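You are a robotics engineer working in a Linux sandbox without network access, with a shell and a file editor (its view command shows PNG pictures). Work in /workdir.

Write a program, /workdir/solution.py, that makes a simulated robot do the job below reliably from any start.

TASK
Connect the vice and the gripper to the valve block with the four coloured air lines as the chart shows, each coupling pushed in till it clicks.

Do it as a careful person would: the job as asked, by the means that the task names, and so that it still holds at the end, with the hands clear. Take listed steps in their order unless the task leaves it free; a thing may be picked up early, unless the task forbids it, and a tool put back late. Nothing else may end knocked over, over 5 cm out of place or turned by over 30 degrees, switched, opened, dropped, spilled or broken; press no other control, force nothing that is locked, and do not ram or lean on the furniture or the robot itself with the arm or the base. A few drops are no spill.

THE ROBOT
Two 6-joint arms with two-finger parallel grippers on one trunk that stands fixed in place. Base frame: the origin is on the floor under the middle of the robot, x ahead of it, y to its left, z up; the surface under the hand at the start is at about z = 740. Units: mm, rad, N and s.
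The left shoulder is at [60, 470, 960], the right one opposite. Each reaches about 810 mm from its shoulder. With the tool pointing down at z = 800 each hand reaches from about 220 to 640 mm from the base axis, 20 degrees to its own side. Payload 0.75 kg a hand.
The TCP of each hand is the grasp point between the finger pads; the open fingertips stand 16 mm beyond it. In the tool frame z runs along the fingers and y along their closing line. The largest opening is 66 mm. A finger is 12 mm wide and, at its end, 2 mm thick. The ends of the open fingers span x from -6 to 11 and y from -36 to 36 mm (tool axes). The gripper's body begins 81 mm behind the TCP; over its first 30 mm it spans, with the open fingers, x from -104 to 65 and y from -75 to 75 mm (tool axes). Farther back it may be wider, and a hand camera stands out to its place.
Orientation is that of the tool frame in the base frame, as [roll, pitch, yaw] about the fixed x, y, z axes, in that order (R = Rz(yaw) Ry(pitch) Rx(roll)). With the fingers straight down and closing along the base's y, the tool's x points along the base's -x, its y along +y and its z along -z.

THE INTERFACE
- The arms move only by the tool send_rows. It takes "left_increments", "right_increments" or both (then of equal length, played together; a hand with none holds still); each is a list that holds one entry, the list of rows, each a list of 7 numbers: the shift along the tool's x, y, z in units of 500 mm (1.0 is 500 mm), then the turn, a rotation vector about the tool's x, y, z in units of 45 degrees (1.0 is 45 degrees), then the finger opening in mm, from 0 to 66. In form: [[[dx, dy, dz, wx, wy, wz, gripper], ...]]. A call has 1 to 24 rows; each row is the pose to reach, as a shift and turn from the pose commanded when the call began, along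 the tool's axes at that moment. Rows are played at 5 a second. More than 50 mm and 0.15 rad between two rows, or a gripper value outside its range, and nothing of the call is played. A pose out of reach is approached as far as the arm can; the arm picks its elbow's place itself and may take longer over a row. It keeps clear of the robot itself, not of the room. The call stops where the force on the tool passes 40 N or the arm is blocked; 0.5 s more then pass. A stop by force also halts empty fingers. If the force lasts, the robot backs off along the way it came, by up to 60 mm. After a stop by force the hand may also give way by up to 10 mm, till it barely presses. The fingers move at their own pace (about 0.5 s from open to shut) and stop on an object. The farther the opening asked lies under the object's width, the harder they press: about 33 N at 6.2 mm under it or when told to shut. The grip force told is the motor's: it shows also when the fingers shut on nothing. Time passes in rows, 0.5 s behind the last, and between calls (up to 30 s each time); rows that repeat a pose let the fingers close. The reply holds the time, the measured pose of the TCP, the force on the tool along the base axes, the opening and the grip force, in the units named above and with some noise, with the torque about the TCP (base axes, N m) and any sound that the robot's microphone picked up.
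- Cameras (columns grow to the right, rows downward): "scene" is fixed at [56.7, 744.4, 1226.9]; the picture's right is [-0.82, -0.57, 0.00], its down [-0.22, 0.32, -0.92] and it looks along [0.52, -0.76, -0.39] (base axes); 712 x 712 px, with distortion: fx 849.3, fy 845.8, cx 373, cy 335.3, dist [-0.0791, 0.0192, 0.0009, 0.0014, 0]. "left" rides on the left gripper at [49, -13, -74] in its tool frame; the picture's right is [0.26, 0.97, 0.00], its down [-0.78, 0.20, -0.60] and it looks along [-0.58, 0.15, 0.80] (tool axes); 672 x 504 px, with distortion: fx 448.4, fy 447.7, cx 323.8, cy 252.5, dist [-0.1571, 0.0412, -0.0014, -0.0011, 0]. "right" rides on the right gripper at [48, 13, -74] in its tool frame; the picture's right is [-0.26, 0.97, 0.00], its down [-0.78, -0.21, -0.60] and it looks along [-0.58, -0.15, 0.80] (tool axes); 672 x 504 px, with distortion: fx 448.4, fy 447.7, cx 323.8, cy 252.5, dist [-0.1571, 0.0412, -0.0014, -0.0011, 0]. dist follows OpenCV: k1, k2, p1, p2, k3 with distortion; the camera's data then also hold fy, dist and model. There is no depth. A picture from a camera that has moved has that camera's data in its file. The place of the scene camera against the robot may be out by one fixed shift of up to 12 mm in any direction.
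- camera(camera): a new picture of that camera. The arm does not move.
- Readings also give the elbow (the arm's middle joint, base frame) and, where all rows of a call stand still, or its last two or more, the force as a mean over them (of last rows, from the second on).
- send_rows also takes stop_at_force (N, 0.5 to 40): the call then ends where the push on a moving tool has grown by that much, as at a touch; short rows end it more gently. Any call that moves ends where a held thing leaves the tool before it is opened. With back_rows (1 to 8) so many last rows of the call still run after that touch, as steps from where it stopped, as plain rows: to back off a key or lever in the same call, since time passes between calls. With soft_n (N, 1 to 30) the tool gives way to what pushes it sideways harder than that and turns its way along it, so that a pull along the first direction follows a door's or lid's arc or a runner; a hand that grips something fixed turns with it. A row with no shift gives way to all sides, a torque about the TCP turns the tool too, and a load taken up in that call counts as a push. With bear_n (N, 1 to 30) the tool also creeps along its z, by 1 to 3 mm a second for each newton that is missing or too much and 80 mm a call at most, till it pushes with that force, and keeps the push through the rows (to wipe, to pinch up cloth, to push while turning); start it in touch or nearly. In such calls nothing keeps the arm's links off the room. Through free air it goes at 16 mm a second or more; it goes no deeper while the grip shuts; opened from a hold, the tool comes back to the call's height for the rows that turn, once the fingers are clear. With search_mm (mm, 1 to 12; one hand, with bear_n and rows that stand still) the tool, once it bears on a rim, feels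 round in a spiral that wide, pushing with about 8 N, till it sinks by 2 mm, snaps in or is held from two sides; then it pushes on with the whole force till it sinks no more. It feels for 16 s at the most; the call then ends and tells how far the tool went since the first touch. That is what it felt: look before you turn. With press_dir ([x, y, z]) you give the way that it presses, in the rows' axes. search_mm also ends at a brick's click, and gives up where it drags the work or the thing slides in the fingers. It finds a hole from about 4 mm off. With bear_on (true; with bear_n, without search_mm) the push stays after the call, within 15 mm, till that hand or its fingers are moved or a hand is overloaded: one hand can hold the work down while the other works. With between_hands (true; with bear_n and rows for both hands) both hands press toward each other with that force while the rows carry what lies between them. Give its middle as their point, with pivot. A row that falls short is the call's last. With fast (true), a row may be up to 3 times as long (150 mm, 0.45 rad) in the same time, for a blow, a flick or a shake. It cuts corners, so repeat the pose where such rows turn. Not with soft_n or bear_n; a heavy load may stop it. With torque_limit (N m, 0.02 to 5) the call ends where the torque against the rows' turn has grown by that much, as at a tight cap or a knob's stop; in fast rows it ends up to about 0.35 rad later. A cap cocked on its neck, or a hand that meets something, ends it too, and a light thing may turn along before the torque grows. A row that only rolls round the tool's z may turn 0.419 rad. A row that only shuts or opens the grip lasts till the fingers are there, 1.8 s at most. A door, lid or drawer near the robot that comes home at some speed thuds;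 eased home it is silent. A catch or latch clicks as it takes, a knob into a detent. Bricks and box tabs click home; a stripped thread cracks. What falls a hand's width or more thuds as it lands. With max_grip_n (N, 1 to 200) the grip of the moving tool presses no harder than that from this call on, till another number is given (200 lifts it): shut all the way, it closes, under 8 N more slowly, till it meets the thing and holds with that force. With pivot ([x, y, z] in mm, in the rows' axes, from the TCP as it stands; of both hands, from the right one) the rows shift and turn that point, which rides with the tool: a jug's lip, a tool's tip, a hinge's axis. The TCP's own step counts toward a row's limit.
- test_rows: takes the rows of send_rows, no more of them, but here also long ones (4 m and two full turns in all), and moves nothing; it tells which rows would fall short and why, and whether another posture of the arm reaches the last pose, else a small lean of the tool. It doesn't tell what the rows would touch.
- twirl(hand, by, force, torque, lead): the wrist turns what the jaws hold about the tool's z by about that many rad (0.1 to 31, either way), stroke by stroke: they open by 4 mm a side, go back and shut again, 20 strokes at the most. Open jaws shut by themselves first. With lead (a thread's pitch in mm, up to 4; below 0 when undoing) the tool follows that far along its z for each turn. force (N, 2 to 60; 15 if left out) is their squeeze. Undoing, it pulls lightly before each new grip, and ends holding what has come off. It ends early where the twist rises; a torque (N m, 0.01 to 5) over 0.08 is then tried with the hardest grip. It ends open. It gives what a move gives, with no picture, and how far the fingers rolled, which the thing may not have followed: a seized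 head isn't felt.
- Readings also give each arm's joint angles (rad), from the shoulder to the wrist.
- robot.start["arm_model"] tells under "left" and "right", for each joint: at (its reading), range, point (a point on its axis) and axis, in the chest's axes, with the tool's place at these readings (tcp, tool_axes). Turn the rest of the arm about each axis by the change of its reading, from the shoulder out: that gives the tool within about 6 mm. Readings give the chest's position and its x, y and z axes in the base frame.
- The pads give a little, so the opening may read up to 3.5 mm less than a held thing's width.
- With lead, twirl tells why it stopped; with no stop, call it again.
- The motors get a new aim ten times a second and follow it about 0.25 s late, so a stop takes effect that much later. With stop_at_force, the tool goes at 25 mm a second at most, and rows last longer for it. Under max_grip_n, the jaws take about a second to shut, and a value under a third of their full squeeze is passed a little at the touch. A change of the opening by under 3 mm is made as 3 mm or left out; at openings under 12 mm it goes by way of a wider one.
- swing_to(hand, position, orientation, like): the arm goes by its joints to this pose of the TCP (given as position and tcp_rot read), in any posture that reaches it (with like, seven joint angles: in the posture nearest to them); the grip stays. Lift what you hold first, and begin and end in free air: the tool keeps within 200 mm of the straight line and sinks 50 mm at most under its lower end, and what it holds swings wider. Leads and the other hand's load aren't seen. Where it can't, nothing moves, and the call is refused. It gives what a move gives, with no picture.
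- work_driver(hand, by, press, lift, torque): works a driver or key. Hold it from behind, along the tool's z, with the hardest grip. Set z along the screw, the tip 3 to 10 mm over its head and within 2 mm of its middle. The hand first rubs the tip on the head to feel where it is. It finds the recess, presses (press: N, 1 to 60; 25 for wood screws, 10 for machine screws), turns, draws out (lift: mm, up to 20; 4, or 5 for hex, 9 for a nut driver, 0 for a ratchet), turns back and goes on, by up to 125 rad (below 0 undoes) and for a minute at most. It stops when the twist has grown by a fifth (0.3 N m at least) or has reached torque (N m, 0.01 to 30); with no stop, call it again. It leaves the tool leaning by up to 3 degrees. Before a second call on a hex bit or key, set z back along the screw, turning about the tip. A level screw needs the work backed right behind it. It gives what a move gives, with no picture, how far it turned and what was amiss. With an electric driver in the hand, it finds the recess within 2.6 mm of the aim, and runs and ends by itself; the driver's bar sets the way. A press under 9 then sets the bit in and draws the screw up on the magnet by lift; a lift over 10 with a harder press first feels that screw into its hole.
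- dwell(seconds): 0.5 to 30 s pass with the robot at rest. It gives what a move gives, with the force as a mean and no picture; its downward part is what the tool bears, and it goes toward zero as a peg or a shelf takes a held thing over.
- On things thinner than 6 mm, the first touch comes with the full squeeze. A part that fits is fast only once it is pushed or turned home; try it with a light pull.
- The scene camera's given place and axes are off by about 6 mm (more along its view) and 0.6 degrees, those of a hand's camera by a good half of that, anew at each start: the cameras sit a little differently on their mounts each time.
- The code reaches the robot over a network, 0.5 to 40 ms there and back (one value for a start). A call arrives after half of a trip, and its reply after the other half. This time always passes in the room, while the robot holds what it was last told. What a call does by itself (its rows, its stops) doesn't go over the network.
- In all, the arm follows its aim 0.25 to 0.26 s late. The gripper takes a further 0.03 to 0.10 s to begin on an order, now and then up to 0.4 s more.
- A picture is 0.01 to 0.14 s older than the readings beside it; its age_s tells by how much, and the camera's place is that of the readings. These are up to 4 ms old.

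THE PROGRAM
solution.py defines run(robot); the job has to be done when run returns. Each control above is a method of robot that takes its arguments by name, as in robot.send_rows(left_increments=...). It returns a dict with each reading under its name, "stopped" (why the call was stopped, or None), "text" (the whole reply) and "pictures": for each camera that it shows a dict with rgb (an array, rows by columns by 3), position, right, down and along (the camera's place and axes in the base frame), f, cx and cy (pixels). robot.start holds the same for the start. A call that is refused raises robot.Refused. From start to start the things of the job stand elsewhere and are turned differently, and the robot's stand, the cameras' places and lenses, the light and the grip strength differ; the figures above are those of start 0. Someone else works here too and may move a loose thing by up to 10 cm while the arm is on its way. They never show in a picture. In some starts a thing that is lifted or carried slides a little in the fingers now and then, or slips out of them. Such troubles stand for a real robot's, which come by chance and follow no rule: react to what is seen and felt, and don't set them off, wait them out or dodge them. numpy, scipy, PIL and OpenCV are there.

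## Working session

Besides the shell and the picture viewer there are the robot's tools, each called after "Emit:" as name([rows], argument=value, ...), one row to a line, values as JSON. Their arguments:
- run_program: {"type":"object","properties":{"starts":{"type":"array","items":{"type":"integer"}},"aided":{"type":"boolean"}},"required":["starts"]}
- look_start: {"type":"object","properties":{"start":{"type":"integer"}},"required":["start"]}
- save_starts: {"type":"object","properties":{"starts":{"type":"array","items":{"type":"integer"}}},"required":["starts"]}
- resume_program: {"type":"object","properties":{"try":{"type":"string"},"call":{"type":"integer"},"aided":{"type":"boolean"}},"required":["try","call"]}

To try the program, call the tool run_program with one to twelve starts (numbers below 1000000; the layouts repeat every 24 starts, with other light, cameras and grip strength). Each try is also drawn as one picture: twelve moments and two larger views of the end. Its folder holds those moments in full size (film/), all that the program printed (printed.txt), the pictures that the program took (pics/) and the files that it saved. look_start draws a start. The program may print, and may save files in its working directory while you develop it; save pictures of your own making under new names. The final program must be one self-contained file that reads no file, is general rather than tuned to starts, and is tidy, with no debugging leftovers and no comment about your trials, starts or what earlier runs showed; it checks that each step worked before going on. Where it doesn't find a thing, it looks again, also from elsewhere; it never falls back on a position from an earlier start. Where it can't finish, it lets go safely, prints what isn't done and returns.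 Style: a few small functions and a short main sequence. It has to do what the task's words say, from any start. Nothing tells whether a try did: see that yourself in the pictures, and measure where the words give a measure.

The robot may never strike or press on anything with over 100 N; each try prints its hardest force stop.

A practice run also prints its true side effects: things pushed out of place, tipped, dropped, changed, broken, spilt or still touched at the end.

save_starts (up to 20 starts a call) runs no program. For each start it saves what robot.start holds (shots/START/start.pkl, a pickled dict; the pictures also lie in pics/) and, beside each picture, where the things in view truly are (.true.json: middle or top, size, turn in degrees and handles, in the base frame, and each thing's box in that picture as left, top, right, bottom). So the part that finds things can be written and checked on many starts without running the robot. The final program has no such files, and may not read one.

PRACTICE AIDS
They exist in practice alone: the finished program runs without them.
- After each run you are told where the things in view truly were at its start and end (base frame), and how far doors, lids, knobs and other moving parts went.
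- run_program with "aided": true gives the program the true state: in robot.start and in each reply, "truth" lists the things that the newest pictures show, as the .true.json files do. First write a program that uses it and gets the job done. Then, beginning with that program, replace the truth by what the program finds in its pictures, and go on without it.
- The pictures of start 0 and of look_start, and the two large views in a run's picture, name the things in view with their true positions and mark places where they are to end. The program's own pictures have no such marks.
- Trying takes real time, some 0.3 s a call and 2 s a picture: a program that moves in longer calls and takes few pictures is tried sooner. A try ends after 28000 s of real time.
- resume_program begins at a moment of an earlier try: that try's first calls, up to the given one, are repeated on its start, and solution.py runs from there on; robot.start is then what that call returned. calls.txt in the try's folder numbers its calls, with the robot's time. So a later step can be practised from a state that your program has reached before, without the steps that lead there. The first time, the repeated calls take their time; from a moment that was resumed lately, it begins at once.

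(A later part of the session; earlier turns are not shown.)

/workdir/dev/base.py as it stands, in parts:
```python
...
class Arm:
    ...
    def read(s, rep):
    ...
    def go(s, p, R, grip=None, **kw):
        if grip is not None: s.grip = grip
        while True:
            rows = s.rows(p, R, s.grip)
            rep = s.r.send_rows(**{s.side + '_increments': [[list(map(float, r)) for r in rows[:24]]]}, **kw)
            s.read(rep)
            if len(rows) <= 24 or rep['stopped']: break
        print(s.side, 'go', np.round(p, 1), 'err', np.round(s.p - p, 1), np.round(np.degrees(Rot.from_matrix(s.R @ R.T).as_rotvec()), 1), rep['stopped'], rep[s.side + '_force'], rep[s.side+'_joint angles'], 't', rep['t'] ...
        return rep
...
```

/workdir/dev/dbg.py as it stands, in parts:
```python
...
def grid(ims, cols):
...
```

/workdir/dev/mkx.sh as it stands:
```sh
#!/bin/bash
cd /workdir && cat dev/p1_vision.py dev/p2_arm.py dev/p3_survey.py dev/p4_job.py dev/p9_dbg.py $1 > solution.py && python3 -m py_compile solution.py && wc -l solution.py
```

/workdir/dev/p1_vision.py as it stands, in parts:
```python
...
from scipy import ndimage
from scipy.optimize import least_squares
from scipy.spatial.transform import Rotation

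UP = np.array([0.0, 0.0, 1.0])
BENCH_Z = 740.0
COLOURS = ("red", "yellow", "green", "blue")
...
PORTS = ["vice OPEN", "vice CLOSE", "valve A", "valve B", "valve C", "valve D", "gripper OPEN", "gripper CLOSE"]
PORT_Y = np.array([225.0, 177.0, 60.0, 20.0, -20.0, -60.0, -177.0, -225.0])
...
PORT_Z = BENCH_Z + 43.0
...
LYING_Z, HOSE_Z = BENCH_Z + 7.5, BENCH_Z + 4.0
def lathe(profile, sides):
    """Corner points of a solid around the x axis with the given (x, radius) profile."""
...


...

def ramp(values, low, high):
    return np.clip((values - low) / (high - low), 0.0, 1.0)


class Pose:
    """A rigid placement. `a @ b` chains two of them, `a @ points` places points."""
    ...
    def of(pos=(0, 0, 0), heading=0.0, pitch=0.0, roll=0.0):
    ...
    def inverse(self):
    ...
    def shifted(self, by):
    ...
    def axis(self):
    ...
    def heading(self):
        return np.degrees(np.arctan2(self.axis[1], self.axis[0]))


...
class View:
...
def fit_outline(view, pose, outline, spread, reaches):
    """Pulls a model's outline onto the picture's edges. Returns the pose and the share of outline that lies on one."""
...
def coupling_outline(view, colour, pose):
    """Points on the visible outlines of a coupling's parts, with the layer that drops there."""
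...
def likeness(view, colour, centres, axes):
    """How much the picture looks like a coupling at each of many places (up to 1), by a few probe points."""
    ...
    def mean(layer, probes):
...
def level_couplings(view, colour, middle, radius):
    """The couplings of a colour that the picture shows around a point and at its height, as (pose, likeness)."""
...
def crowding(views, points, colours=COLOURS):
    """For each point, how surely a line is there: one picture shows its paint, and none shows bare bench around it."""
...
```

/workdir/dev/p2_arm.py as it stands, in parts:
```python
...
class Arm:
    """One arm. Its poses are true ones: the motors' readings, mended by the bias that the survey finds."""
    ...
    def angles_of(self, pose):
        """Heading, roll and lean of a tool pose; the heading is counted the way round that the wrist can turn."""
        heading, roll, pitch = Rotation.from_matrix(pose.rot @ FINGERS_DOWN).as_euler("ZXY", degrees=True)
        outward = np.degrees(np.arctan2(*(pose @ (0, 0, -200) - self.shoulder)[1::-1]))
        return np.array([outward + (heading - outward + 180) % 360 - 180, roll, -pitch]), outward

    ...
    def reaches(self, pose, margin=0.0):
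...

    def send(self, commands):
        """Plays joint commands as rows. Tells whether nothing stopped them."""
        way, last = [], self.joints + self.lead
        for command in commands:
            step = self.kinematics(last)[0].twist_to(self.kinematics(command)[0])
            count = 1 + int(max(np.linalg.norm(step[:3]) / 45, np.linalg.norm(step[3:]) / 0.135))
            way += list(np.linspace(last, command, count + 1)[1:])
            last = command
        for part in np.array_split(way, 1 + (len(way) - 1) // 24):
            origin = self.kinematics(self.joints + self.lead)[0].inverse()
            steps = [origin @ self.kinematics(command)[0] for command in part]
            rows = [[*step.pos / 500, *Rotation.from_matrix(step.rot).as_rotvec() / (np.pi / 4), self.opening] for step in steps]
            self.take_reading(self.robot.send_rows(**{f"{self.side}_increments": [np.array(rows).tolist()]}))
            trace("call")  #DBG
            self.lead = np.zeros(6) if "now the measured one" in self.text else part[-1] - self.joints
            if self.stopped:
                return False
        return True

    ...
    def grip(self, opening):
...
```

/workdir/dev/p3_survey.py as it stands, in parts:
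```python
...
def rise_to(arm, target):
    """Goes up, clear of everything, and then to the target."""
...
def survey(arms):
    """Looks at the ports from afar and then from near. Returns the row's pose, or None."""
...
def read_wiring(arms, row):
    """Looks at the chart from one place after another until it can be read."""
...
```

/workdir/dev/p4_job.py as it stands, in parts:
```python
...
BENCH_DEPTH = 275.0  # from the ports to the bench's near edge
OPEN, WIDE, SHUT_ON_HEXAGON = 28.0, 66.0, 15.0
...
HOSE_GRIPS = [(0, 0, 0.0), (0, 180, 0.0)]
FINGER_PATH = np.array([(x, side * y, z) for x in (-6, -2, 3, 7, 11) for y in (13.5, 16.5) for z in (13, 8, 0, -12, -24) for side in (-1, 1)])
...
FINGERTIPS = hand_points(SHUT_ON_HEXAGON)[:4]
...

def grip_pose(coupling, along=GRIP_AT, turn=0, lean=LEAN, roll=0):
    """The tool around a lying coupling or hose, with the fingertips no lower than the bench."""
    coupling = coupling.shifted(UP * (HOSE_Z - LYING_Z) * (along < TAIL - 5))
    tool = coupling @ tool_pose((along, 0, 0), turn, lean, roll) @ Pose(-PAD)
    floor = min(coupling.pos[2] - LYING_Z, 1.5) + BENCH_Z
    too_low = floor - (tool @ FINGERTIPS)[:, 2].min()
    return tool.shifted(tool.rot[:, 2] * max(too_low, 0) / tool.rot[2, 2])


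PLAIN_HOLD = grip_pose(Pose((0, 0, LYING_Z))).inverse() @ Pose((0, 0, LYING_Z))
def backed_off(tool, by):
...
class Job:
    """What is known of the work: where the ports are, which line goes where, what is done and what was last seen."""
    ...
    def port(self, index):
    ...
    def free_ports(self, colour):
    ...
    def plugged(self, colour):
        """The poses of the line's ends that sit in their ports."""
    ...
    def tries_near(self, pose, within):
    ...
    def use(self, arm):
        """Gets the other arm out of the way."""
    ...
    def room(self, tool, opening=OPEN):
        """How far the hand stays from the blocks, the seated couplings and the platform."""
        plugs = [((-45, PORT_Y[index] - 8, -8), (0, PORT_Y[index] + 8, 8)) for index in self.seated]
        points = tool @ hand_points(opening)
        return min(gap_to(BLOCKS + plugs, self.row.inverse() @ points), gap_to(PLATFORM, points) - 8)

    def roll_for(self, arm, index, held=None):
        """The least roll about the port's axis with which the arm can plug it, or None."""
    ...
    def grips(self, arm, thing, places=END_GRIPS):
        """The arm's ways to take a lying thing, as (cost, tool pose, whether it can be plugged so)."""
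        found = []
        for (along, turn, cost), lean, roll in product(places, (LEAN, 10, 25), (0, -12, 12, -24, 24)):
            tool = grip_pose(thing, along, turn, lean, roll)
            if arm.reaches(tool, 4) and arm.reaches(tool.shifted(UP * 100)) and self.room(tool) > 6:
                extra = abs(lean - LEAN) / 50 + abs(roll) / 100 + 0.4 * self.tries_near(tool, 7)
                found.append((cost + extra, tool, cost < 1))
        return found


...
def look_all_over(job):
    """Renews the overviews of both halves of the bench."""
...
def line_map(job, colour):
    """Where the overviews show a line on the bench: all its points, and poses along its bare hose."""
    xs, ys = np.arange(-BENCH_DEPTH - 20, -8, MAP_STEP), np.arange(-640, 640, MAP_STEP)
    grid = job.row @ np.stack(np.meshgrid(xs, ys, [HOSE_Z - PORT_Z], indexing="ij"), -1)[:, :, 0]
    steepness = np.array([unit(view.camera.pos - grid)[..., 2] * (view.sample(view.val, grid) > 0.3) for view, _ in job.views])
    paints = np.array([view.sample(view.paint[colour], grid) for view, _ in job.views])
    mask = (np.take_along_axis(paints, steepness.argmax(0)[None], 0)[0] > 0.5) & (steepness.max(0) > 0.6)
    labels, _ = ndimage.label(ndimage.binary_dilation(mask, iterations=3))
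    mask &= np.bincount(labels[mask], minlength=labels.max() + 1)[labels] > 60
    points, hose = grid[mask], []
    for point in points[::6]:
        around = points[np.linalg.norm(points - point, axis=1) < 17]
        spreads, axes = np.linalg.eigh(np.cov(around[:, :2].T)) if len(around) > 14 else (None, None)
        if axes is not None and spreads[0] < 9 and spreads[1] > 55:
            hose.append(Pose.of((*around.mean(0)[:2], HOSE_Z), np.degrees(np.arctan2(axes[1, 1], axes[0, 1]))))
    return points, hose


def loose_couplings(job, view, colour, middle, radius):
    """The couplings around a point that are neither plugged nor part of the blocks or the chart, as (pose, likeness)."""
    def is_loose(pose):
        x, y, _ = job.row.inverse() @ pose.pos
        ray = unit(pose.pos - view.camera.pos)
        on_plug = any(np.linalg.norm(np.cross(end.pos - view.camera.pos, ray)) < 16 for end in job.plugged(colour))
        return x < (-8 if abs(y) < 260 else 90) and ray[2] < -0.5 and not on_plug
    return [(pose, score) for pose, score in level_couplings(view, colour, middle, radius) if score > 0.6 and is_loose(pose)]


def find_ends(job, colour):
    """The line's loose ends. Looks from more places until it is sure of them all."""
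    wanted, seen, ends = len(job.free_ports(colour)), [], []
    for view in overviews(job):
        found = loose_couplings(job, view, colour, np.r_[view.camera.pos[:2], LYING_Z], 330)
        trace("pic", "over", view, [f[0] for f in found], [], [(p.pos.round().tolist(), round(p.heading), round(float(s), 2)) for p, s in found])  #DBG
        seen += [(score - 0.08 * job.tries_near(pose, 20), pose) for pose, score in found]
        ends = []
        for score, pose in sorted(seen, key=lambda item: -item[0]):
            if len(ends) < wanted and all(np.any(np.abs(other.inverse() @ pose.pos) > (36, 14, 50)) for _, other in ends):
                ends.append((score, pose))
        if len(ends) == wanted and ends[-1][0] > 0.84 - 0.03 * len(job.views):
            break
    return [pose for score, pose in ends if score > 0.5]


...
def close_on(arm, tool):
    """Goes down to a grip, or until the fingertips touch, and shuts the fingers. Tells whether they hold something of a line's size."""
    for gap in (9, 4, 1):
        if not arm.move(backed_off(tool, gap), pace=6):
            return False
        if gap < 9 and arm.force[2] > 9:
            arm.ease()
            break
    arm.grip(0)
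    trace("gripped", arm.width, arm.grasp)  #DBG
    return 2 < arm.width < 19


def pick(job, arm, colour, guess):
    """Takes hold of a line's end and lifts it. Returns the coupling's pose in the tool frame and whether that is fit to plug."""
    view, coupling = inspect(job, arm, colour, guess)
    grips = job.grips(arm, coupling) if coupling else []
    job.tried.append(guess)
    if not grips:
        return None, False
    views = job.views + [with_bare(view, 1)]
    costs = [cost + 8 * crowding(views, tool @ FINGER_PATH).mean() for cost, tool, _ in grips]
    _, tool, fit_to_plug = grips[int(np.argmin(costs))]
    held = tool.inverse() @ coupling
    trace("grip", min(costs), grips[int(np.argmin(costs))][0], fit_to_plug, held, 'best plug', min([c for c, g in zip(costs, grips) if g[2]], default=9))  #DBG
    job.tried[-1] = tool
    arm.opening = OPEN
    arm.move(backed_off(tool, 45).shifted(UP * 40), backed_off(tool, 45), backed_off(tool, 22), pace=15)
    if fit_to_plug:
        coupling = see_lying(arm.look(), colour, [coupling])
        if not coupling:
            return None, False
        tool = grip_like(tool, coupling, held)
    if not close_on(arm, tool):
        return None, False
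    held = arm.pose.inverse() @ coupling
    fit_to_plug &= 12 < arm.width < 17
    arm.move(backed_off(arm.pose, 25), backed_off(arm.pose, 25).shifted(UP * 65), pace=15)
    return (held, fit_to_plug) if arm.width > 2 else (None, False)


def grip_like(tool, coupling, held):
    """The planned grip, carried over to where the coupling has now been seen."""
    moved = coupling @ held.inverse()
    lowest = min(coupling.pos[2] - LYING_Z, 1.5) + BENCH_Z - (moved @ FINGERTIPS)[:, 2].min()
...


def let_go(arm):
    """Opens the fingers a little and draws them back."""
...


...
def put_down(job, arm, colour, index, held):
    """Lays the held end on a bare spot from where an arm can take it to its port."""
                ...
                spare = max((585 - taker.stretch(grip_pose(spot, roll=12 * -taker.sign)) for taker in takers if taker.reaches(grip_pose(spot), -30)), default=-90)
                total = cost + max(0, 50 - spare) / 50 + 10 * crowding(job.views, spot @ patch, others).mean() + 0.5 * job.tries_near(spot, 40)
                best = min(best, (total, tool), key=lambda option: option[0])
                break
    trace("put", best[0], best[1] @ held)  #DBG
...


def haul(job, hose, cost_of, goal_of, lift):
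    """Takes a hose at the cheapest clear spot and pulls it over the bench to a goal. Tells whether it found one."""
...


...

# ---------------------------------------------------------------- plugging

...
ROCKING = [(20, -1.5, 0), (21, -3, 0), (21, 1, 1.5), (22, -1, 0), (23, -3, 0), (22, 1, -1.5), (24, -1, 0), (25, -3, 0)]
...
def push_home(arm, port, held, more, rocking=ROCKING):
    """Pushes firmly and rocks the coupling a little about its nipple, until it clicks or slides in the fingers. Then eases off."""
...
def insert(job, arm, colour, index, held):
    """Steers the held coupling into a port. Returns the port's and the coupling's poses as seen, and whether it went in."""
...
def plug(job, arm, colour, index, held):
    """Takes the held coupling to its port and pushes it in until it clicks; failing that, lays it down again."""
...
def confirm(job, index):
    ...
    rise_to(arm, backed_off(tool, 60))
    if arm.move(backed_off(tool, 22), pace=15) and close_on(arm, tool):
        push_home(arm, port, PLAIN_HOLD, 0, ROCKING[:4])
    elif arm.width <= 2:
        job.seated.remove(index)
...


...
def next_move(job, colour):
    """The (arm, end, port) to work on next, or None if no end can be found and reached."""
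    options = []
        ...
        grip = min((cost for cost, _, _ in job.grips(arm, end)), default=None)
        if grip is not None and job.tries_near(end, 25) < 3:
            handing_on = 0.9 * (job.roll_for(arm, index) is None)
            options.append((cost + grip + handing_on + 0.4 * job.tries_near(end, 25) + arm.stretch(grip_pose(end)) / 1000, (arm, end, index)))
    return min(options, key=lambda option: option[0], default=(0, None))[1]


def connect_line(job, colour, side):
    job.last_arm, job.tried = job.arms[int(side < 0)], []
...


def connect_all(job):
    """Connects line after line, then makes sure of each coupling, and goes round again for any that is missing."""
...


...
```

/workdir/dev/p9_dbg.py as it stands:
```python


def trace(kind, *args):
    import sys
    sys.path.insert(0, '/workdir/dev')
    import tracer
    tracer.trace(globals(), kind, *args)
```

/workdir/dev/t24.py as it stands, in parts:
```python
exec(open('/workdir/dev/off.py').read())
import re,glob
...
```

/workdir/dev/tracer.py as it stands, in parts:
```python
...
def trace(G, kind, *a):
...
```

```bash
cd /workdir; cat > dev/ed.py <<'EOF'
def edit(p, pairs):
    p='/workdir/dev/'+p; s=open(p).read()
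    for a,b,*n in pairs:
        assert s.count(a)==(n[0] if n else 1),(s.count(a),a)
        s=s.replace(a,b)
    open(p,'w').write(s)
def between(p, start, end, new):
    p='/workdir/dev/'+p; s=open(p).read()
    i=s.index(start); j=s.index(end,i+1)
    open(p,'w').write(s[:i]+new+s[j:])
EOF
cp dev/p4_job.py dev/old_p4_job_v3.py; python3 - <<'EOF'
import sys; sys.path.insert(0,'/workdir/dev')
from ed import *
edit('p1_vision.py',[('''from scipy.optimize import least_squares
''','''from scipy.optimize import least_squares
from scipy.sparse.csgraph import dijkstra
from scipy.spatial.distance import cdist
''')])
edit('p2_arm.py',[('''    def send(self, commands):''','''    def follows(self, *poses):
        """Whether the hand can go through these poses without the wrist having to turn the long way round."""
        return all(self.reaches(pose) for pose in poses) and np.all(np.abs(np.diff([self.angles_of(pose)[0][0] for pose in poses])) < 180)

    def send(self, commands):''')])
edit('p4_job.py',[
('''    floor = min(coupling.pos[2] - LYING_Z, 1.5) + BENCH_Z
    too_low = floor - (tool @ FINGERTIPS)[:, 2].min()
    return tool.shifted(tool.rot[:, 2] * max(too_low, 0) / tool.rot[2, 2])
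''','''    return tool.shifted(tool.rot[:, 2] * under_bench(tool, coupling) / tool.rot[2, 2])
'''),
('''def grip_pose(coupling''','''def under_bench(tool, thing):
    """How far the fingertips would go under the bench, whose height is taken from the thing that lies on it."""
    return max(BENCH_Z + np.clip(thing.pos[2] - LYING_Z, -4, 1.5) - (tool @ FINGERTIPS)[:, 2].min(), 0)


def grip_pose(coupling'''),
('''        tool = grip_like(tool, coupling, held)
''','''        tool = coupling @ held.inverse()
        tool = tool.shifted(UP * under_bench(tool, coupling))
'''),
('''[((-45, PORT_Y[index] - 8, -8), (0''','''[((-50, PORT_Y[index] - 8, -60), (0'''),
('''arm.reaches(tool.shifted(UP * 100)) and self.room(tool) > 6:''','''arm.reaches(tool.shifted(UP * 100)) and min(self.room(tool), self.room(tool, 0)) > 6:'''),
('''    for gap in (9, 4, 1):''','''    for gap in (10, 4, 1):'''),
('''if gap < 9 and arm.force[2] > 9:''','''if arm.force[2] > 9:'''),
('''    arm.move(backed_off(arm.pose, 25), backed_off(arm.pose, 25).shifted(UP * 65), pace=15)
    return (held, fit_to_plug) if arm.width > 2 else (None, False)
''','''    lifted = arm.move(backed_off(arm.pose, 25), backed_off(arm.pose, 25).shifted(UP * 65), pace=15)
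    return (held, fit_to_plug) if lifted and arm.width > 2 else (None, False)
'''),
('''and close_on(arm, tool):
        push_home(arm, port, PLAIN_HOLD, 0, ROCKING[:4])
    elif arm.width <= 2:''','''and close_on(arm, tool) and arm.width > 10:
        push_home(arm, port, PLAIN_HOLD, 0, ROCKING[:4])
    elif arm.width <= 10:'''),
('''                total = cost + max(0, 50 - spare) / 50 + 10 * crowding(job.views, spot @ patch, others).mean() + 0.5 * job.tries_near(spot, 40)
''','''                total = cost + max(0, 50 - spare) / 50 + 10 * crowding(job.views, spot @ patch, others).mean()
                total += 0.5 * job.tries_near(spot, 40) + 0.8 * (abs(arm.angles_of(tool)[0][0] - arm.angles_of(arm.pose)[0][0]) > 180)
'''),
('''    return [(pose, score) for pose, score in level_couplings(view, colour, middle, radius) if score > 0.6 and is_loose(pose)]
''','''    return [(pose, score) for pose, score in level_couplings(view, colour, middle, radius) if score > 0.6 and is_loose(pose)]


def has_outline(view, colour, pose, score):
    """Whether the picture's edges bear out a likeness. It takes more for yellow, whose hose is as yellow as brass."""
    _, share = fit_outline(view, pose, lambda trial: coupling_outline(view, colour, trial), (3, 3, 3, 10, 4, 4), (4, 2))
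    return score + share > (1.52 if colour == "yellow" else 1.28)
'''),
('''        trace("pic", "over", view''','''        found = [(pose, score) for pose, score in found if has_outline(view, colour, pose, score)]
        trace("pic", "over", view'''),
('''    return [pose for score, pose in ends if score > 0.5]''','''    return [pose for _, pose in ends]'''),
('''        if grip is not None and job.tries_near(end, 25) < 3:''','''        if grip is not None:'''),
])
between('p4_job.py','def grip_like','def let_go','')
between('p4_job.py','def haul(','# ---------------------------------------------------------------- plugging','''def haul(job, hose, cost_of, way_of):
    """Takes a hose at the cheapest clear spot and carries that spot along a way. Tells whether it found such a spot."""
    best = (np.inf, None, None, None)
    for spot in sorted(hose, key=cost_of)[:60]:
        if cost_of(spot) >= best[0]:
            break
        on_bench = (job.row.inverse() @ spot.pos)[0] > 12 - BENCH_DEPTH
        for arm in job.arms if on_bench else []:
            for cost, tool, _ in sorted(job.grips(arm, spot, HOSE_GRIPS), key=lambda grip: grip[0])[:6]:
                way = [pose @ spot.inverse() @ tool for pose in way_of(spot)]
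                cost += cost_of(spot) + 8 * crowding(job.views, tool @ FINGER_PATH).mean() + 0.5 * job.tries_near(tool, 25)
                if cost < best[0] and arm.follows(tool, *way, way[-1].shifted(UP * 70)) and job.room(way[-1]) > 6:
                    best = (cost, arm, tool, way)
    _, arm, tool, way = best
    trace("HAUL", best[0], arm and arm.side, tool, way and len(way), way and way[-1])  #DBG
    if not arm:
        return False
    job.use(arm)
    job.tried.append(tool)
    arm.opening = OPEN
    rise_to(arm, backed_off(tool, 45).shifted(UP * 70))
    if arm.move(backed_off(tool, 45), backed_off(tool, 22), pace=15) and close_on(arm, tool):
        arm.move(*way, pace=15)
    let_go(arm)
    return True


# ---------------------------------------------------------------- making room

CLEAR_OF_PORTS = 265.0  # lines that wait for their turn lie farther aside than this (row frame)
LANES = (65.0, 170.0)  # and so far from the ports
HANGING = 320.0  # a line that is lifted so high by its bend hangs free


def heading_of(way):
    return np.degrees(np.arctan2(way[1], way[0]))


def ends_of(job, points, side):
    """The middle of those points of a line that lie farthest from its side of the bench, which is where its ends are."""
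    asides = side * (job.row.inverse() @ points)[:, 1]
    return points[asides < asides.min() + 50].mean(0)


def pull_aside(job, colour, side, lane):
    """Moves a line by its bend until it lies clear of the stretch in front of the ports. Tells whether it had to.

    A line that touches another may be caught in it, so it is peeled off the bench and carried hanging."""
    points, hose = line_map(job, colour)
    if not hose or (side * (job.row.inverse() @ points)[:, 1]).min() > CLEAR_OF_PORTS - 25:
        return False
    ends = ends_of(job, points, side)
    others = np.vstack([line_map(job, other)[0] for other in COLOURS if other != colour])
    length = max(np.linalg.norm(spot.pos - ends) for spot in hose)

    def in_lane(spot, share, height):
        aside = CLEAR_OF_PORTS + 25 + share * np.linalg.norm(spot.pos - ends)
        return Pose.of(job.row @ (-lane, side * aside, HOSE_Z + height - PORT_Z), spot.heading + 90 * side - heading_of(spot.pos - ends))

    def dragging(spot):
        return [spot.shifted(UP * 25), in_lane(spot, 1, 25), in_lane(spot, 1, 6)]

    def hanging(spot):
        peeling = [spot.shifted((ends - spot.pos) * share + UP * HANGING * height) for share, height in ((0.05, 0.3), (0.22, 0.7), (0.4, 1))]
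        return peeling + [in_lane(spot, share, HANGING * height) for share, height in ((0.35, 1), (0.4, 0.85), (0.6, 0.65), (0.9, 0.3), (1, 0.02))]

    caught = np.sum(cdist(points, others) < 6) > 5
    ways = [hanging, dragging] if caught else [dragging]
    return any(haul(job, hose, lambda spot: (length - np.linalg.norm(spot.pos - ends)) / 40, way) for way in ways)


def make_room(job):
    """Pulls all lines but the first aside, so that each can later be laid over the finished ones. Returns the lines' order."""
    look_all_over(job)
    lines = {colour: line_map(job, colour)[0] for colour in COLOURS}
    lines = {colour: points if len(points) else job.row @ [(-BENCH_DEPTH, 1, 0)] for colour, points in lines.items()}
    sides = {colour: np.sign((job.row.inverse() @ points)[:, 1].mean()) for colour, points in lines.items()}
    backs = {colour: -(job.row.inverse() @ ends_of(job, points, sides[colour]))[0] for colour, points in lines.items()}
    order = sorted(COLOURS, key=lambda colour: min(sides[colour] * job.port(index).pos[1] for index in job.wiring[colour]))
    trace("ORDER", order, backs)  #DBG
    for _ in range(3):
        moved = False
        for colour in sorted(order[1:], key=backs.get):
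            nearer = any(sides[other] == sides[colour] and backs[other] < backs[colour] for other in COLOURS)
            if pull_aside(job, colour, sides[colour], LANES[nearer]):
                moved = True
                look_all_over(job)
        if not moved:
            break
    return [(colour, sides[colour]) for colour in order]


def bring_out(job, colour):
    """Takes a hose near its loose end and drags that to a clear place, for an end that is hemmed in, hidden or over the edge."""
    look_all_over(job)
    points, hose = line_map(job, colour)
    if not hose:
        return
    anchor, points = next(iter(job.plugged(colour)), job.row).pos, points[::3]
    hops = cdist(points, points)
    along = dijkstra(hops * (1 + (hops / 25) ** 4), indices=cdist([anchor], points).argmin())
    end = points[along.argmax()]
    others = [other for other in COLOURS if other != colour]

    def crowded(place):
        trail = np.linspace(place, (place + end) / 2, 12)[:, None] + lathe([(0, 0), (0, 20)], 6)[:, [1, 2, 0]]
        return crowding(job.views, trail, others).mean()
    places = [job.row @ (-back, y, HOSE_Z - PORT_Z) for back, y in product((100, 150, 200), range(-450, 451, 50))]
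    places = [place for place in places if 150 < np.linalg.norm(place - anchor) < 400]
    places.sort(key=lambda place: abs(np.linalg.norm(place - end) - 260) / 200 + 8 * crowded(place) + 0.5 * job.tries_near(Pose(place), 60))

    def rest(spot):
        return along.max() - along[cdist([spot.pos], points).argmin()]

    def way_to(place):
        def way_of(spot):
            goal = Pose.of(place, spot.heading + heading_of(end - place) - heading_of(end - spot.pos))
            return [spot.shifted(UP * 110), goal.shifted(UP * 110), goal.shifted(UP * 6)]
        return way_of
    hose = [spot for spot in hose if rest(spot) > 40]
    trace("BRING", end, along.max(), places[0])  #DBG
    for place in places[:12]:
        if haul(job, hose, lambda spot: abs(rest(spot) - 80) / 100, way_to(place)):
            job.tried.append(Pose(place))
            return


''')
between('p4_job.py','def connect_line(','def connect_all','''def work_on(job, arm, colour, end, index):
    """Takes an end and plugs it, or lays it where that can be done next. Tells whether it got hold of it."""
    trace("WORK", arm.side, colour, end, PORTS[index], job.roll_for(arm, index))  #DBG
    job.use(arm)
    held, fit_to_plug = pick(job, arm, colour, end)
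    if fit_to_plug and job.roll_for(arm, index, held) is not None:
        plug(job, arm, colour, index, held)
    elif held:
        put_down(job, arm, colour, index, held)
    else:
        let_go(arm)
    return held is not None


def connect_line(job, colour, side):
    """Works on a line until both ends are in. An end that cannot be found or taken is brought out by its hose."""
    job.last_arm, job.tried, misses = job.arms[int(side < 0)], [], 0
    for _ in range(16):
        if not job.free_ports(colour):
            return
        trace("state", job, colour, side)  #DBG
        move = next_move(job, colour) if misses < 2 else None
        if move:
            misses = 0 if work_on(job, *move) else misses + 1
        else:
            bring_out(job, colour)
            misses = 0


''')
edit('p4_job.py',[('(arm, end, index)))\n    return min','(arm, colour, end, index)))\n    return min'),
('"""The (arm, end, port) to work','"""The (arm, colour, end, port) to work'),
('''hose.append(Pose.of((*around.mean(0)[:2], HOSE_Z), np.degrees(np.arctan2(axes[1, 1], axes[0, 1]))))''','''hose.append(Pose.of(around.mean(0), heading_of(axes[:, 1])))'''),
('''def heading_of(way):
    return np.degrees(np.arctan2(way[1], way[0]))


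''','')])
edit('p1_vision.py',[('''def ramp(values''','''def heading_of(v):
    return np.degrees(np.arctan2(v[1], v[0]))


def ramp(values'''),('return np.degrees(np.arctan2(self.axis[1], self.axis[0]))','return heading_of(self.axis)')])
edit('p2_arm.py',[('np.degrees(np.arctan2(*(pose @ (0, 0, -200) - self.shoulder)[1::-1]))','heading_of(pose @ (0, 0, -200) - self.shoulder)')])
EOF
cat > dev/x7.py <<'EOF'


def run(robot):
    arms = [Arm(robot, "left"), Arm(robot, "right")]
    row = survey(arms)
    job = Job(arms, row, read_wiring(arms, row))
    trace("state", job, None, None)
    make_room(job)
EOF
dev/mkx.sh dev/x7.py
```

```text
1317 solution.py
```

Emit:
run_program(starts=[22,32,44,47,16,5], aided=true)

```text
start 22: the program ran to its end; ended at 247 s after 111 calls; force stops 2, the hardest at 55 N; side effects: none; picture: runs/029_start22/film.png
truly, at the start (base frame, mm): blue air line middle [369.0, 150.0, 748.0]; blue coupling middle [428.0, 17.0, 748.0], turned -60.0 degrees; blue coupling middle [461.0, 41.0, 748.0], turned -59.0 degrees; yellow air line middle [271.0, -293.0, 744.0]; yellow coupling middle [302.0, -152.0, 747.0], turned 111.0 degrees; red air line middle [420.0, -235.0, 744.0]; red coupling middle [421.0, -92.0, 747.0], turned 86.0 degrees; red coupling middle [468.0, -100.0, 747.0], turned 83.0 degrees; green air line middle [360.0, 99.0, 745.0]; green coupling middle [284.0, -24.0, 747.0], turned -17.0 degrees; green coupling middle [329.0, -41.0, 747.0], turned -15.0 degrees
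truly, at the end (base frame, mm): blue air line middle [426.0, 430.0, 759.0]; blue coupling middle [414.0, 304.0, 748.0], turned -172.0 degrees; blue coupling middle [455.0, 307.0, 748.0], turned 173.0 degrees; yellow air line middle [302.0, -530.0, 744.0]; yellow coupling middle [256.0, -389.0, 747.0], turned 50.0 degrees; yellow coupling middle [339.0, -388.0, 747.0], turned 121.0 degrees; red air line middle [426.0, -523.0, 744.0]; red coupling middle [385.0, -382.0, 747.0], turned 81.0 degrees; red coupling middle [465.0, -380.0, 747.0], turned 102.0 degrees; green air line middle [345.0, 107.0, 744.0]; green coupling middle [283.0, -21.0, 747.0], turned 31.0 degrees; green coupling middle [329.0, -37.0, 747.0], turned 78.0 degrees

start 32: the program ran to its end; ended at 243 s after 112 calls; force stops 1, the hardest at 50 N; side effects: none; picture: runs/029_start32/film.png
truly, at the start (base frame, mm): blue air line middle [431.0, 375.0, 744.0]; blue coupling middle [422.0, 231.0, 747.0], turned 71.0 degrees; blue coupling middle [470.0, 236.0, 747.0], turned 109.0 degrees; yellow air line middle [353.0, -106.0, 747.0]; yellow coupling middle [298.0, 27.0, 748.0], turned -95.0 degrees; yellow coupling middle [349.0, 39.0, 748.0], turned -98.0 degrees; red air line middle [337.0, -66.0, 745.0]; red coupling middle [409.0, 59.0, 747.0], turned 24.0 degrees; red coupling middle [449.0, 25.0, 748.0], turned -129.0 degrees; green air line middle [374.0, 309.0, 744.0]; green coupling middle [333.0, 184.0, 747.0], turned 26.0 degrees; green coupling middle [376.0, 162.0, 747.0], turned 84.0 degrees
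truly, at the end (base frame, mm): blue air line middle [487.0, 626.0, 760.0]; blue coupling middle [438.0, 491.0, 748.0], turned -179.0 degrees; blue coupling middle [619.0, 526.0, 747.0], turned -145.0 degrees; yellow air line middle [408.0, -94.0, 745.0]; yellow coupling middle [307.0, 9.0, 748.0], turned 140.0 degrees; yellow coupling middle [329.0, 17.0, 749.0], turned -66.0 degrees; red air line middle [493.0, -332.0, 744.0]; red coupling middle [547.0, -217.0, 747.0], turned -33.0 degrees; red coupling middle [575.0, -203.0, 747.0], turned 138.0 degrees; green air line middle [385.0, 524.0, 744.0]; green coupling middle [329.0, 398.0, 747.0], turned 77.0 degrees; green coupling middle [403.0, 376.0, 747.0], turned 66.0 degrees

start 44: the program ran to its end; ended at 236 s after 110 calls; force stops 0; side effects: none; picture: runs/029_start44/film.png
truly, at the start (base frame, mm): blue air line middle [375.0, 188.0, 747.0]; blue coupling middle [412.0, 44.0, 748.0], turned -125.0 degrees; blue coupling middle [475.0, 82.0, 748.0], turned -56.0 degrees; yellow air line middle [359.0, -222.0, 744.0]; yellow coupling middle [318.0, -84.0, 747.0], turned 47.0 degrees; yellow coupling middle [366.0, -78.0, 747.0], turned 120.0 degrees; red air line middle [486.0, -203.0, 744.0]; red coupling middle [447.0, -65.0, 747.0], turned 102.0 degrees; red coupling middle [495.0, -60.0, 747.0], turned 99.0 degrees; green air line middle [391.0, 151.0, 745.0]; green coupling middle [306.0, 33.0, 748.0], turned -118.0 degrees; green coupling middle [354.0, 13.0, 747.0], turned 44.0 degrees
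truly, at the end (base frame, mm): blue air line middle [530.0, 527.0, 754.0]; blue coupling middle [513.0, 402.0, 747.0], turned 172.0 degrees; blue coupling middle [682.0, 472.0, 748.0], turned -112.0 degrees; yellow air line middle [359.0, -222.0, 744.0]; yellow coupling middle [318.0, -84.0, 747.0], turned 47.0 degrees; yellow coupling middle [366.0, -78.0, 747.0], turned 120.0 degrees; red air line middle [485.0, -431.0, 744.0]; red coupling middle [447.0, -289.0, 747.0], turned 79.0 degrees; red coupling middle [527.0, -290.0, 747.0], turned 112.0 degrees; green air line middle [371.0, 424.0, 745.0]; green coupling middle [353.0, 285.0, 747.0], turned 102.0 degrees; green coupling middle [382.0, 286.0, 749.0], turned -79.0 degrees

start 47: the program ran to its end; ended at 249 s after 114 calls; force stops 1, the hardest at 40 N; side effects: none; picture: runs/029_start47/film.png
truly, at the start (base frame, mm): blue air line middle [496.0, 200.0, 744.0]; blue coupling middle [431.0, 73.0, 747.0], turned 59.0 degrees; blue coupling middle [476.0, 56.0, 747.0], turned 61.0 degrees; yellow air line middle [351.0, -303.0, 745.0]; yellow coupling middle [315.0, -162.0, 747.0], turned 43.0 degrees; yellow coupling middle [347.0, -163.0, 748.0], turned -75.0 degrees; red air line middle [394.0, -236.0, 745.0]; red coupling middle [423.0, -97.0, 747.0], turned -18.0 degrees; red coupling middle [469.0, -111.0, 747.0], turned -7.0 degrees; green air line middle [386.0, 223.0, 744.0]; green coupling middle [332.0, 90.0, 747.0], turned 95.0 degrees; green coupling middle [379.0, 79.0, 747.0], turned 64.0 degrees
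truly, at the end (base frame, mm): blue air line middle [482.0, 433.0, 744.0]; blue coupling middle [443.0, 294.0, 747.0], turned 74.0 degrees; blue coupling middle [516.0, 289.0, 747.0], turned 65.0 degrees; yellow air line middle [356.0, -303.0, 744.0]; yellow coupling middle [315.0, -162.0, 747.0], turned 9.0 degrees; yellow coupling middle [402.0, -160.0, 747.0], turned 112.0 degrees; red air line middle [454.0, -519.0, 765.0]; red coupling middle [373.0, -398.0, 753.0], turned -163.0 degrees; red coupling middle [483.0, -386.0, 747.0], turned 176.0 degrees; green air line middle [379.0, 511.0, 757.0]; green coupling middle [345.0, 383.0, 748.0], turned -179.0 degrees; green coupling middle [420.0, 386.0, 748.0], turned 177.0 degrees

start 16: the program ran to its end; ended at 237 s after 113 calls; force stops 0; side effects: none; picture: runs/029_start16/film.png
truly, at the start (base frame, mm): blue air line middle [475.0, 301.0, 744.0]; blue coupling middle [455.0, 158.0, 747.0], turned 66.0 degrees; blue coupling middle [503.0, 159.0, 747.0], turned 105.0 degrees; yellow air line middle [436.0, -106.0, 744.0]; yellow coupling middle [413.0, 37.0, 747.0], turned 36.0 degrees; yellow coupling middle [462.0, 35.0, 747.0], turned 115.0 degrees; red air line middle [424.0, -211.0, 745.0]; red coupling middle [395.0, -71.0, 747.0], turned 5.0 degrees; red coupling middle [426.0, -68.0, 747.0], turned -77.0 degrees; green air line middle [355.0, 248.0, 744.0]; green coupling middle [302.0, 114.0, 747.0], turned 96.0 degrees; green coupling middle [349.0, 104.0, 747.0], turned 65.0 degrees
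truly, at the end (base frame, mm): blue air line middle [471.0, 429.0, 744.0]; blue coupling middle [435.0, 289.0, 747.0], turned 97.0 degrees; blue coupling middle [502.0, 284.0, 747.0], turned 94.0 degrees; yellow air line middle [437.0, -106.0, 744.0]; yellow coupling middle [413.0, 37.0, 747.0], turned 35.0 degrees; yellow coupling middle [462.0, 35.0, 747.0], turned 130.0 degrees; red air line middle [371.0, -534.0, 766.0]; red coupling middle [354.0, -406.0, 747.0], turned -4.0 degrees; red coupling middle [457.0, -431.0, 747.0], turned -16.0 degrees; green air line middle [362.0, 426.0, 744.0]; green coupling middle [323.0, 285.0, 747.0], turned 102.0 degrees; green coupling middle [387.0, 285.0, 747.0], turned 48.0 degrees

start 5: the program ran to its end; ended at 304 s after 140 calls; force stops 0; side effects: none; picture: runs/029_start5/film.png
truly, at the start (base frame, mm): blue air line middle [523.0, 277.0, 744.0]; blue coupling middle [424.0, 173.0, 747.0], turned 46.0 degrees; blue coupling middle [463.0, 145.0, 747.0], turned 45.0 degrees; yellow air line middle [422.0, -314.0, 744.0]; yellow coupling middle [384.0, -175.0, 747.0], turned 42.0 degrees; yellow coupling middle [431.0, -170.0, 747.0], turned 118.0 degrees; red air line middle [407.0, -174.0, 746.0]; red coupling middle [397.0, -33.0, 747.0], turned 38.0 degrees; red coupling middle [445.0, -36.0, 747.0], turned 99.0 degrees; green air line middle [305.0, 253.0, 744.0]; green coupling middle [306.0, 110.0, 747.0], turned 125.0 degrees; green coupling middle [353.0, 118.0, 747.0], turned 88.0 degrees
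truly, at the end (base frame, mm): blue air line middle [496.0, 425.0, 744.0]; blue coupling middle [447.0, 295.0, 747.0], turned 23.0 degrees; blue coupling middle [498.0, 276.0, 747.0], turned 91.0 degrees; yellow air line middle [422.0, -314.0, 744.0]; yellow coupling middle [384.0, -175.0, 747.0], turned 28.0 degrees; yellow coupling middle [431.0, -170.0, 747.0], turned 123.0 degrees; red air line middle [496.0, -428.0, 745.0]; red coupling middle [506.0, -289.0, 747.0], turned 179.0 degrees; red coupling middle [587.0, -305.0, 748.0], turned 68.0 degrees; green air line middle [345.0, 429.0, 744.0]; green coupling middle [292.0, 294.0, 747.0], turned 97.0 degrees; green coupling middle [348.0, 286.0, 747.0], turned 67.0 degrees
```

```bash
cd /workdir; cat > dev/maps.py <<'EOF'
import cv2,glob,sys,re
sys.path.insert(0,'/workdir/dev'); import dbg
ims=[]
for d in sorted(glob.glob('/workdir/runs/'+sys.argv[1])):
    ns=[int(m.group(1)) for l in open(d+'/log.txt') for m in [re.match(r'  pic (\d+) map|^(order)',l)] if m and m.group(1)]
    k=int(sys.argv[2]) if len(sys.argv)>2 else len(ns)
    for n in ns[:k][-4:]:
        im=cv2.resize(cv2.imread(f'{d}/dbg/{n:03d}.jpg'),(330,245),interpolation=cv2.INTER_AREA); cv2.putText(im,d.split('start')[1],(270,30),0,0.7,(0,0,255),2); ims.append(im)
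cv2.imwrite('/workdir/v/a.png',dbg.grid(ims,4))
EOF
python3 dev/maps.py '029_*'; for r in runs/029_*; do echo $r; grep "^HAUL\|^gripped\|limit\|heard" $r/log.txt | cut -c1-200; done
```

```text
runs/029_start16
HAUL 0.0 left [482.  406.3 755.1] hpr[176.5  18.  180. ] 3 [486.7 535.4 761.1] hpr[176.2  18.  180. ]
gripped 5.2 32.6
HAUL 0.0 right [ 446.  -318.4  755.1] hpr[-172.6   18.   180. ] 8 [ 380.6 -538.3  761.5] hpr[-179.   18. -180.]
gripped 4.9 33.0
HAUL 0.01 left [386.6 345.1 755.1] hpr[157.1  18.  180. ] 3 [381.7 531.  761.1] hpr[ 170.3   18.  -180. ]
gripped 5.2 32.3
runs/029_start22
HAUL 0.01 left [317.6 241.8 755.1] hpr[-153.1   18.  -180. ] 8 [436.3 436.3 761.5] hpr[176.5  18.  180. ]
gripped 5.3 31.3
HAUL 0.0 right [ 400.8 -345.4  755.1] hpr[166.1  18.  180. ] 3 [ 422.1 -641.2  761.1] hpr[176.1  18.  180. ]
gripped 5.0 31.1
    mv r t=166.1 [ 422. -625.  762.] [-4.  3. 18.] err [0. 0. 0.] 0.0 F[ 1.3 -2.4  1.7] w25.7 stopped in row 1 (right hand): the force on the tool passed its limit at 55 N (the readings are from after
HAUL 0.25 right [ 284.9 -399.   755.1] hpr[ 51.7  18.  180. ] 3 [ 318.8 -638.1  761.1] hpr[ 50.2  18.  180. ]
gripped 5.3 31.5
    mv r t=216.3 [ 311. -627.  761.] [-130.   -2.   18.] err [0. 0. 0.] 0.0 F[-2.2  3.8 11.1] w26.7 stopped in row 1 (right hand): the force on the tool passed its limit at 50 N (the readings are from
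runs/029_start32
HAUL 0.0 left [421.1 485.  755.1] hpr[-178.   18. -180.] 8 [469.2 642.1 761.5] hpr[ 177.   18. -180.]
gripped 5.3 33.1
HAUL 0.48 right [ 284.2 -153.6  755.1] hpr[-174.9   18.  -180. ] 8 [ 483.1 -429.6  761.5] hpr[-142.   18. -180.]
gripped 5.3 33.0
    mv r t=171.1 [ 475. -418.  759.] [38.  3. 17.] err [0. 0. 0.] 0.0 F[-1.9 -0.5 -1.6] w20.1 stopped in row 1 (right hand): the force on the tool passed its limit at 50 N (the readings are from after
HAUL 0.05 left [351.6 410.4 755.1] hpr[-155.3   18.  -180. ] 3 [364.4 631.2 761.1] hpr[-156.   18. -180.]
gripped 5.3 32.9
runs/029_start44
HAUL 0.0 right [ 490.6 -312.3  755.1] hpr[ 172.9   18.  -180. ] 3 [ 473.1 -541.3  761.1] hpr[168.5  18.  180. ]
gripped 5.0 33.0
HAUL 0.1 left [333.4 283.4 755.1] hpr[-170.9   18.  -180. ] 8 [484.1 537.7 761.5] hpr[167.  18. 180.]
gripped 4.6 33.3
HAUL 0.0 left [398.7 276.6 755.1] hpr[ 172.7   18.  -180. ] 3 [379.  527.8 761.1] hpr[-177.1   18.   180. ]
gripped 5.0 33.3
runs/029_start47
HAUL 0.0 left [523.7 304.  755.1] hpr[ 179.2   18.  -180. ] 3 [480.8 540.1 761.1] hpr[-165.8   18.  -180. ]
gripped 5.1 33.6
HAUL 0.01 right [ 362.2 -332.2  755.1] hpr[144.9  18.  180. ] 8 [ 486.8 -534.5  761.5] hpr[165.7  18.  180. ]
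    mv r t=148.7 [ 362. -331.  760.] [-35.   0.  19.] err [0. 0. 0.] 0.0 F[-1.  -1.2  0.5] w7.7 stopped in row 1 (right hand): the force on the tool passed its limit at 40 N (the readings are from aft
gripped 7.7 0.0
HAUL 0.0 left [410.  322.7 755.1] hpr[ 161.5   18.  -180. ] 8 [375.8 536.6 761.5] hpr[ 173.8   18.  -180. ]
gripped 5.1 33.0
runs/029_start5
HAUL 0.12 left [531.1 336.5 756.7] hpr[-115.3   17.6 -167.4] 3 [483.2 482.3 762.7] hpr[ -91.2   17.6 -167.4]
gripped 0.0 20.2
HAUL 0.07 right [ 419.  -273.7  755.1] hpr[-164.6   18.  -180. ] 8 [ 485.3 -527.4  761.5] hpr[-162.7   18.   180. ]
gripped 4.4 29.0
HAUL 0.32 left [299.4 352.6 755.8] hpr[163.    9.8 167.8] 3 [380.5 529.8 761.8] hpr[156.1   9.8 167.8]
gripped 4.8 28.5
HAUL 0.62 left [531.2 356.3 756.7] hpr[-118.7   17.6 -167.4] 3 [483.1 501.  762.7] hpr[ -96.6   17.6 -167.4]
gripped 5.0 28.8
```

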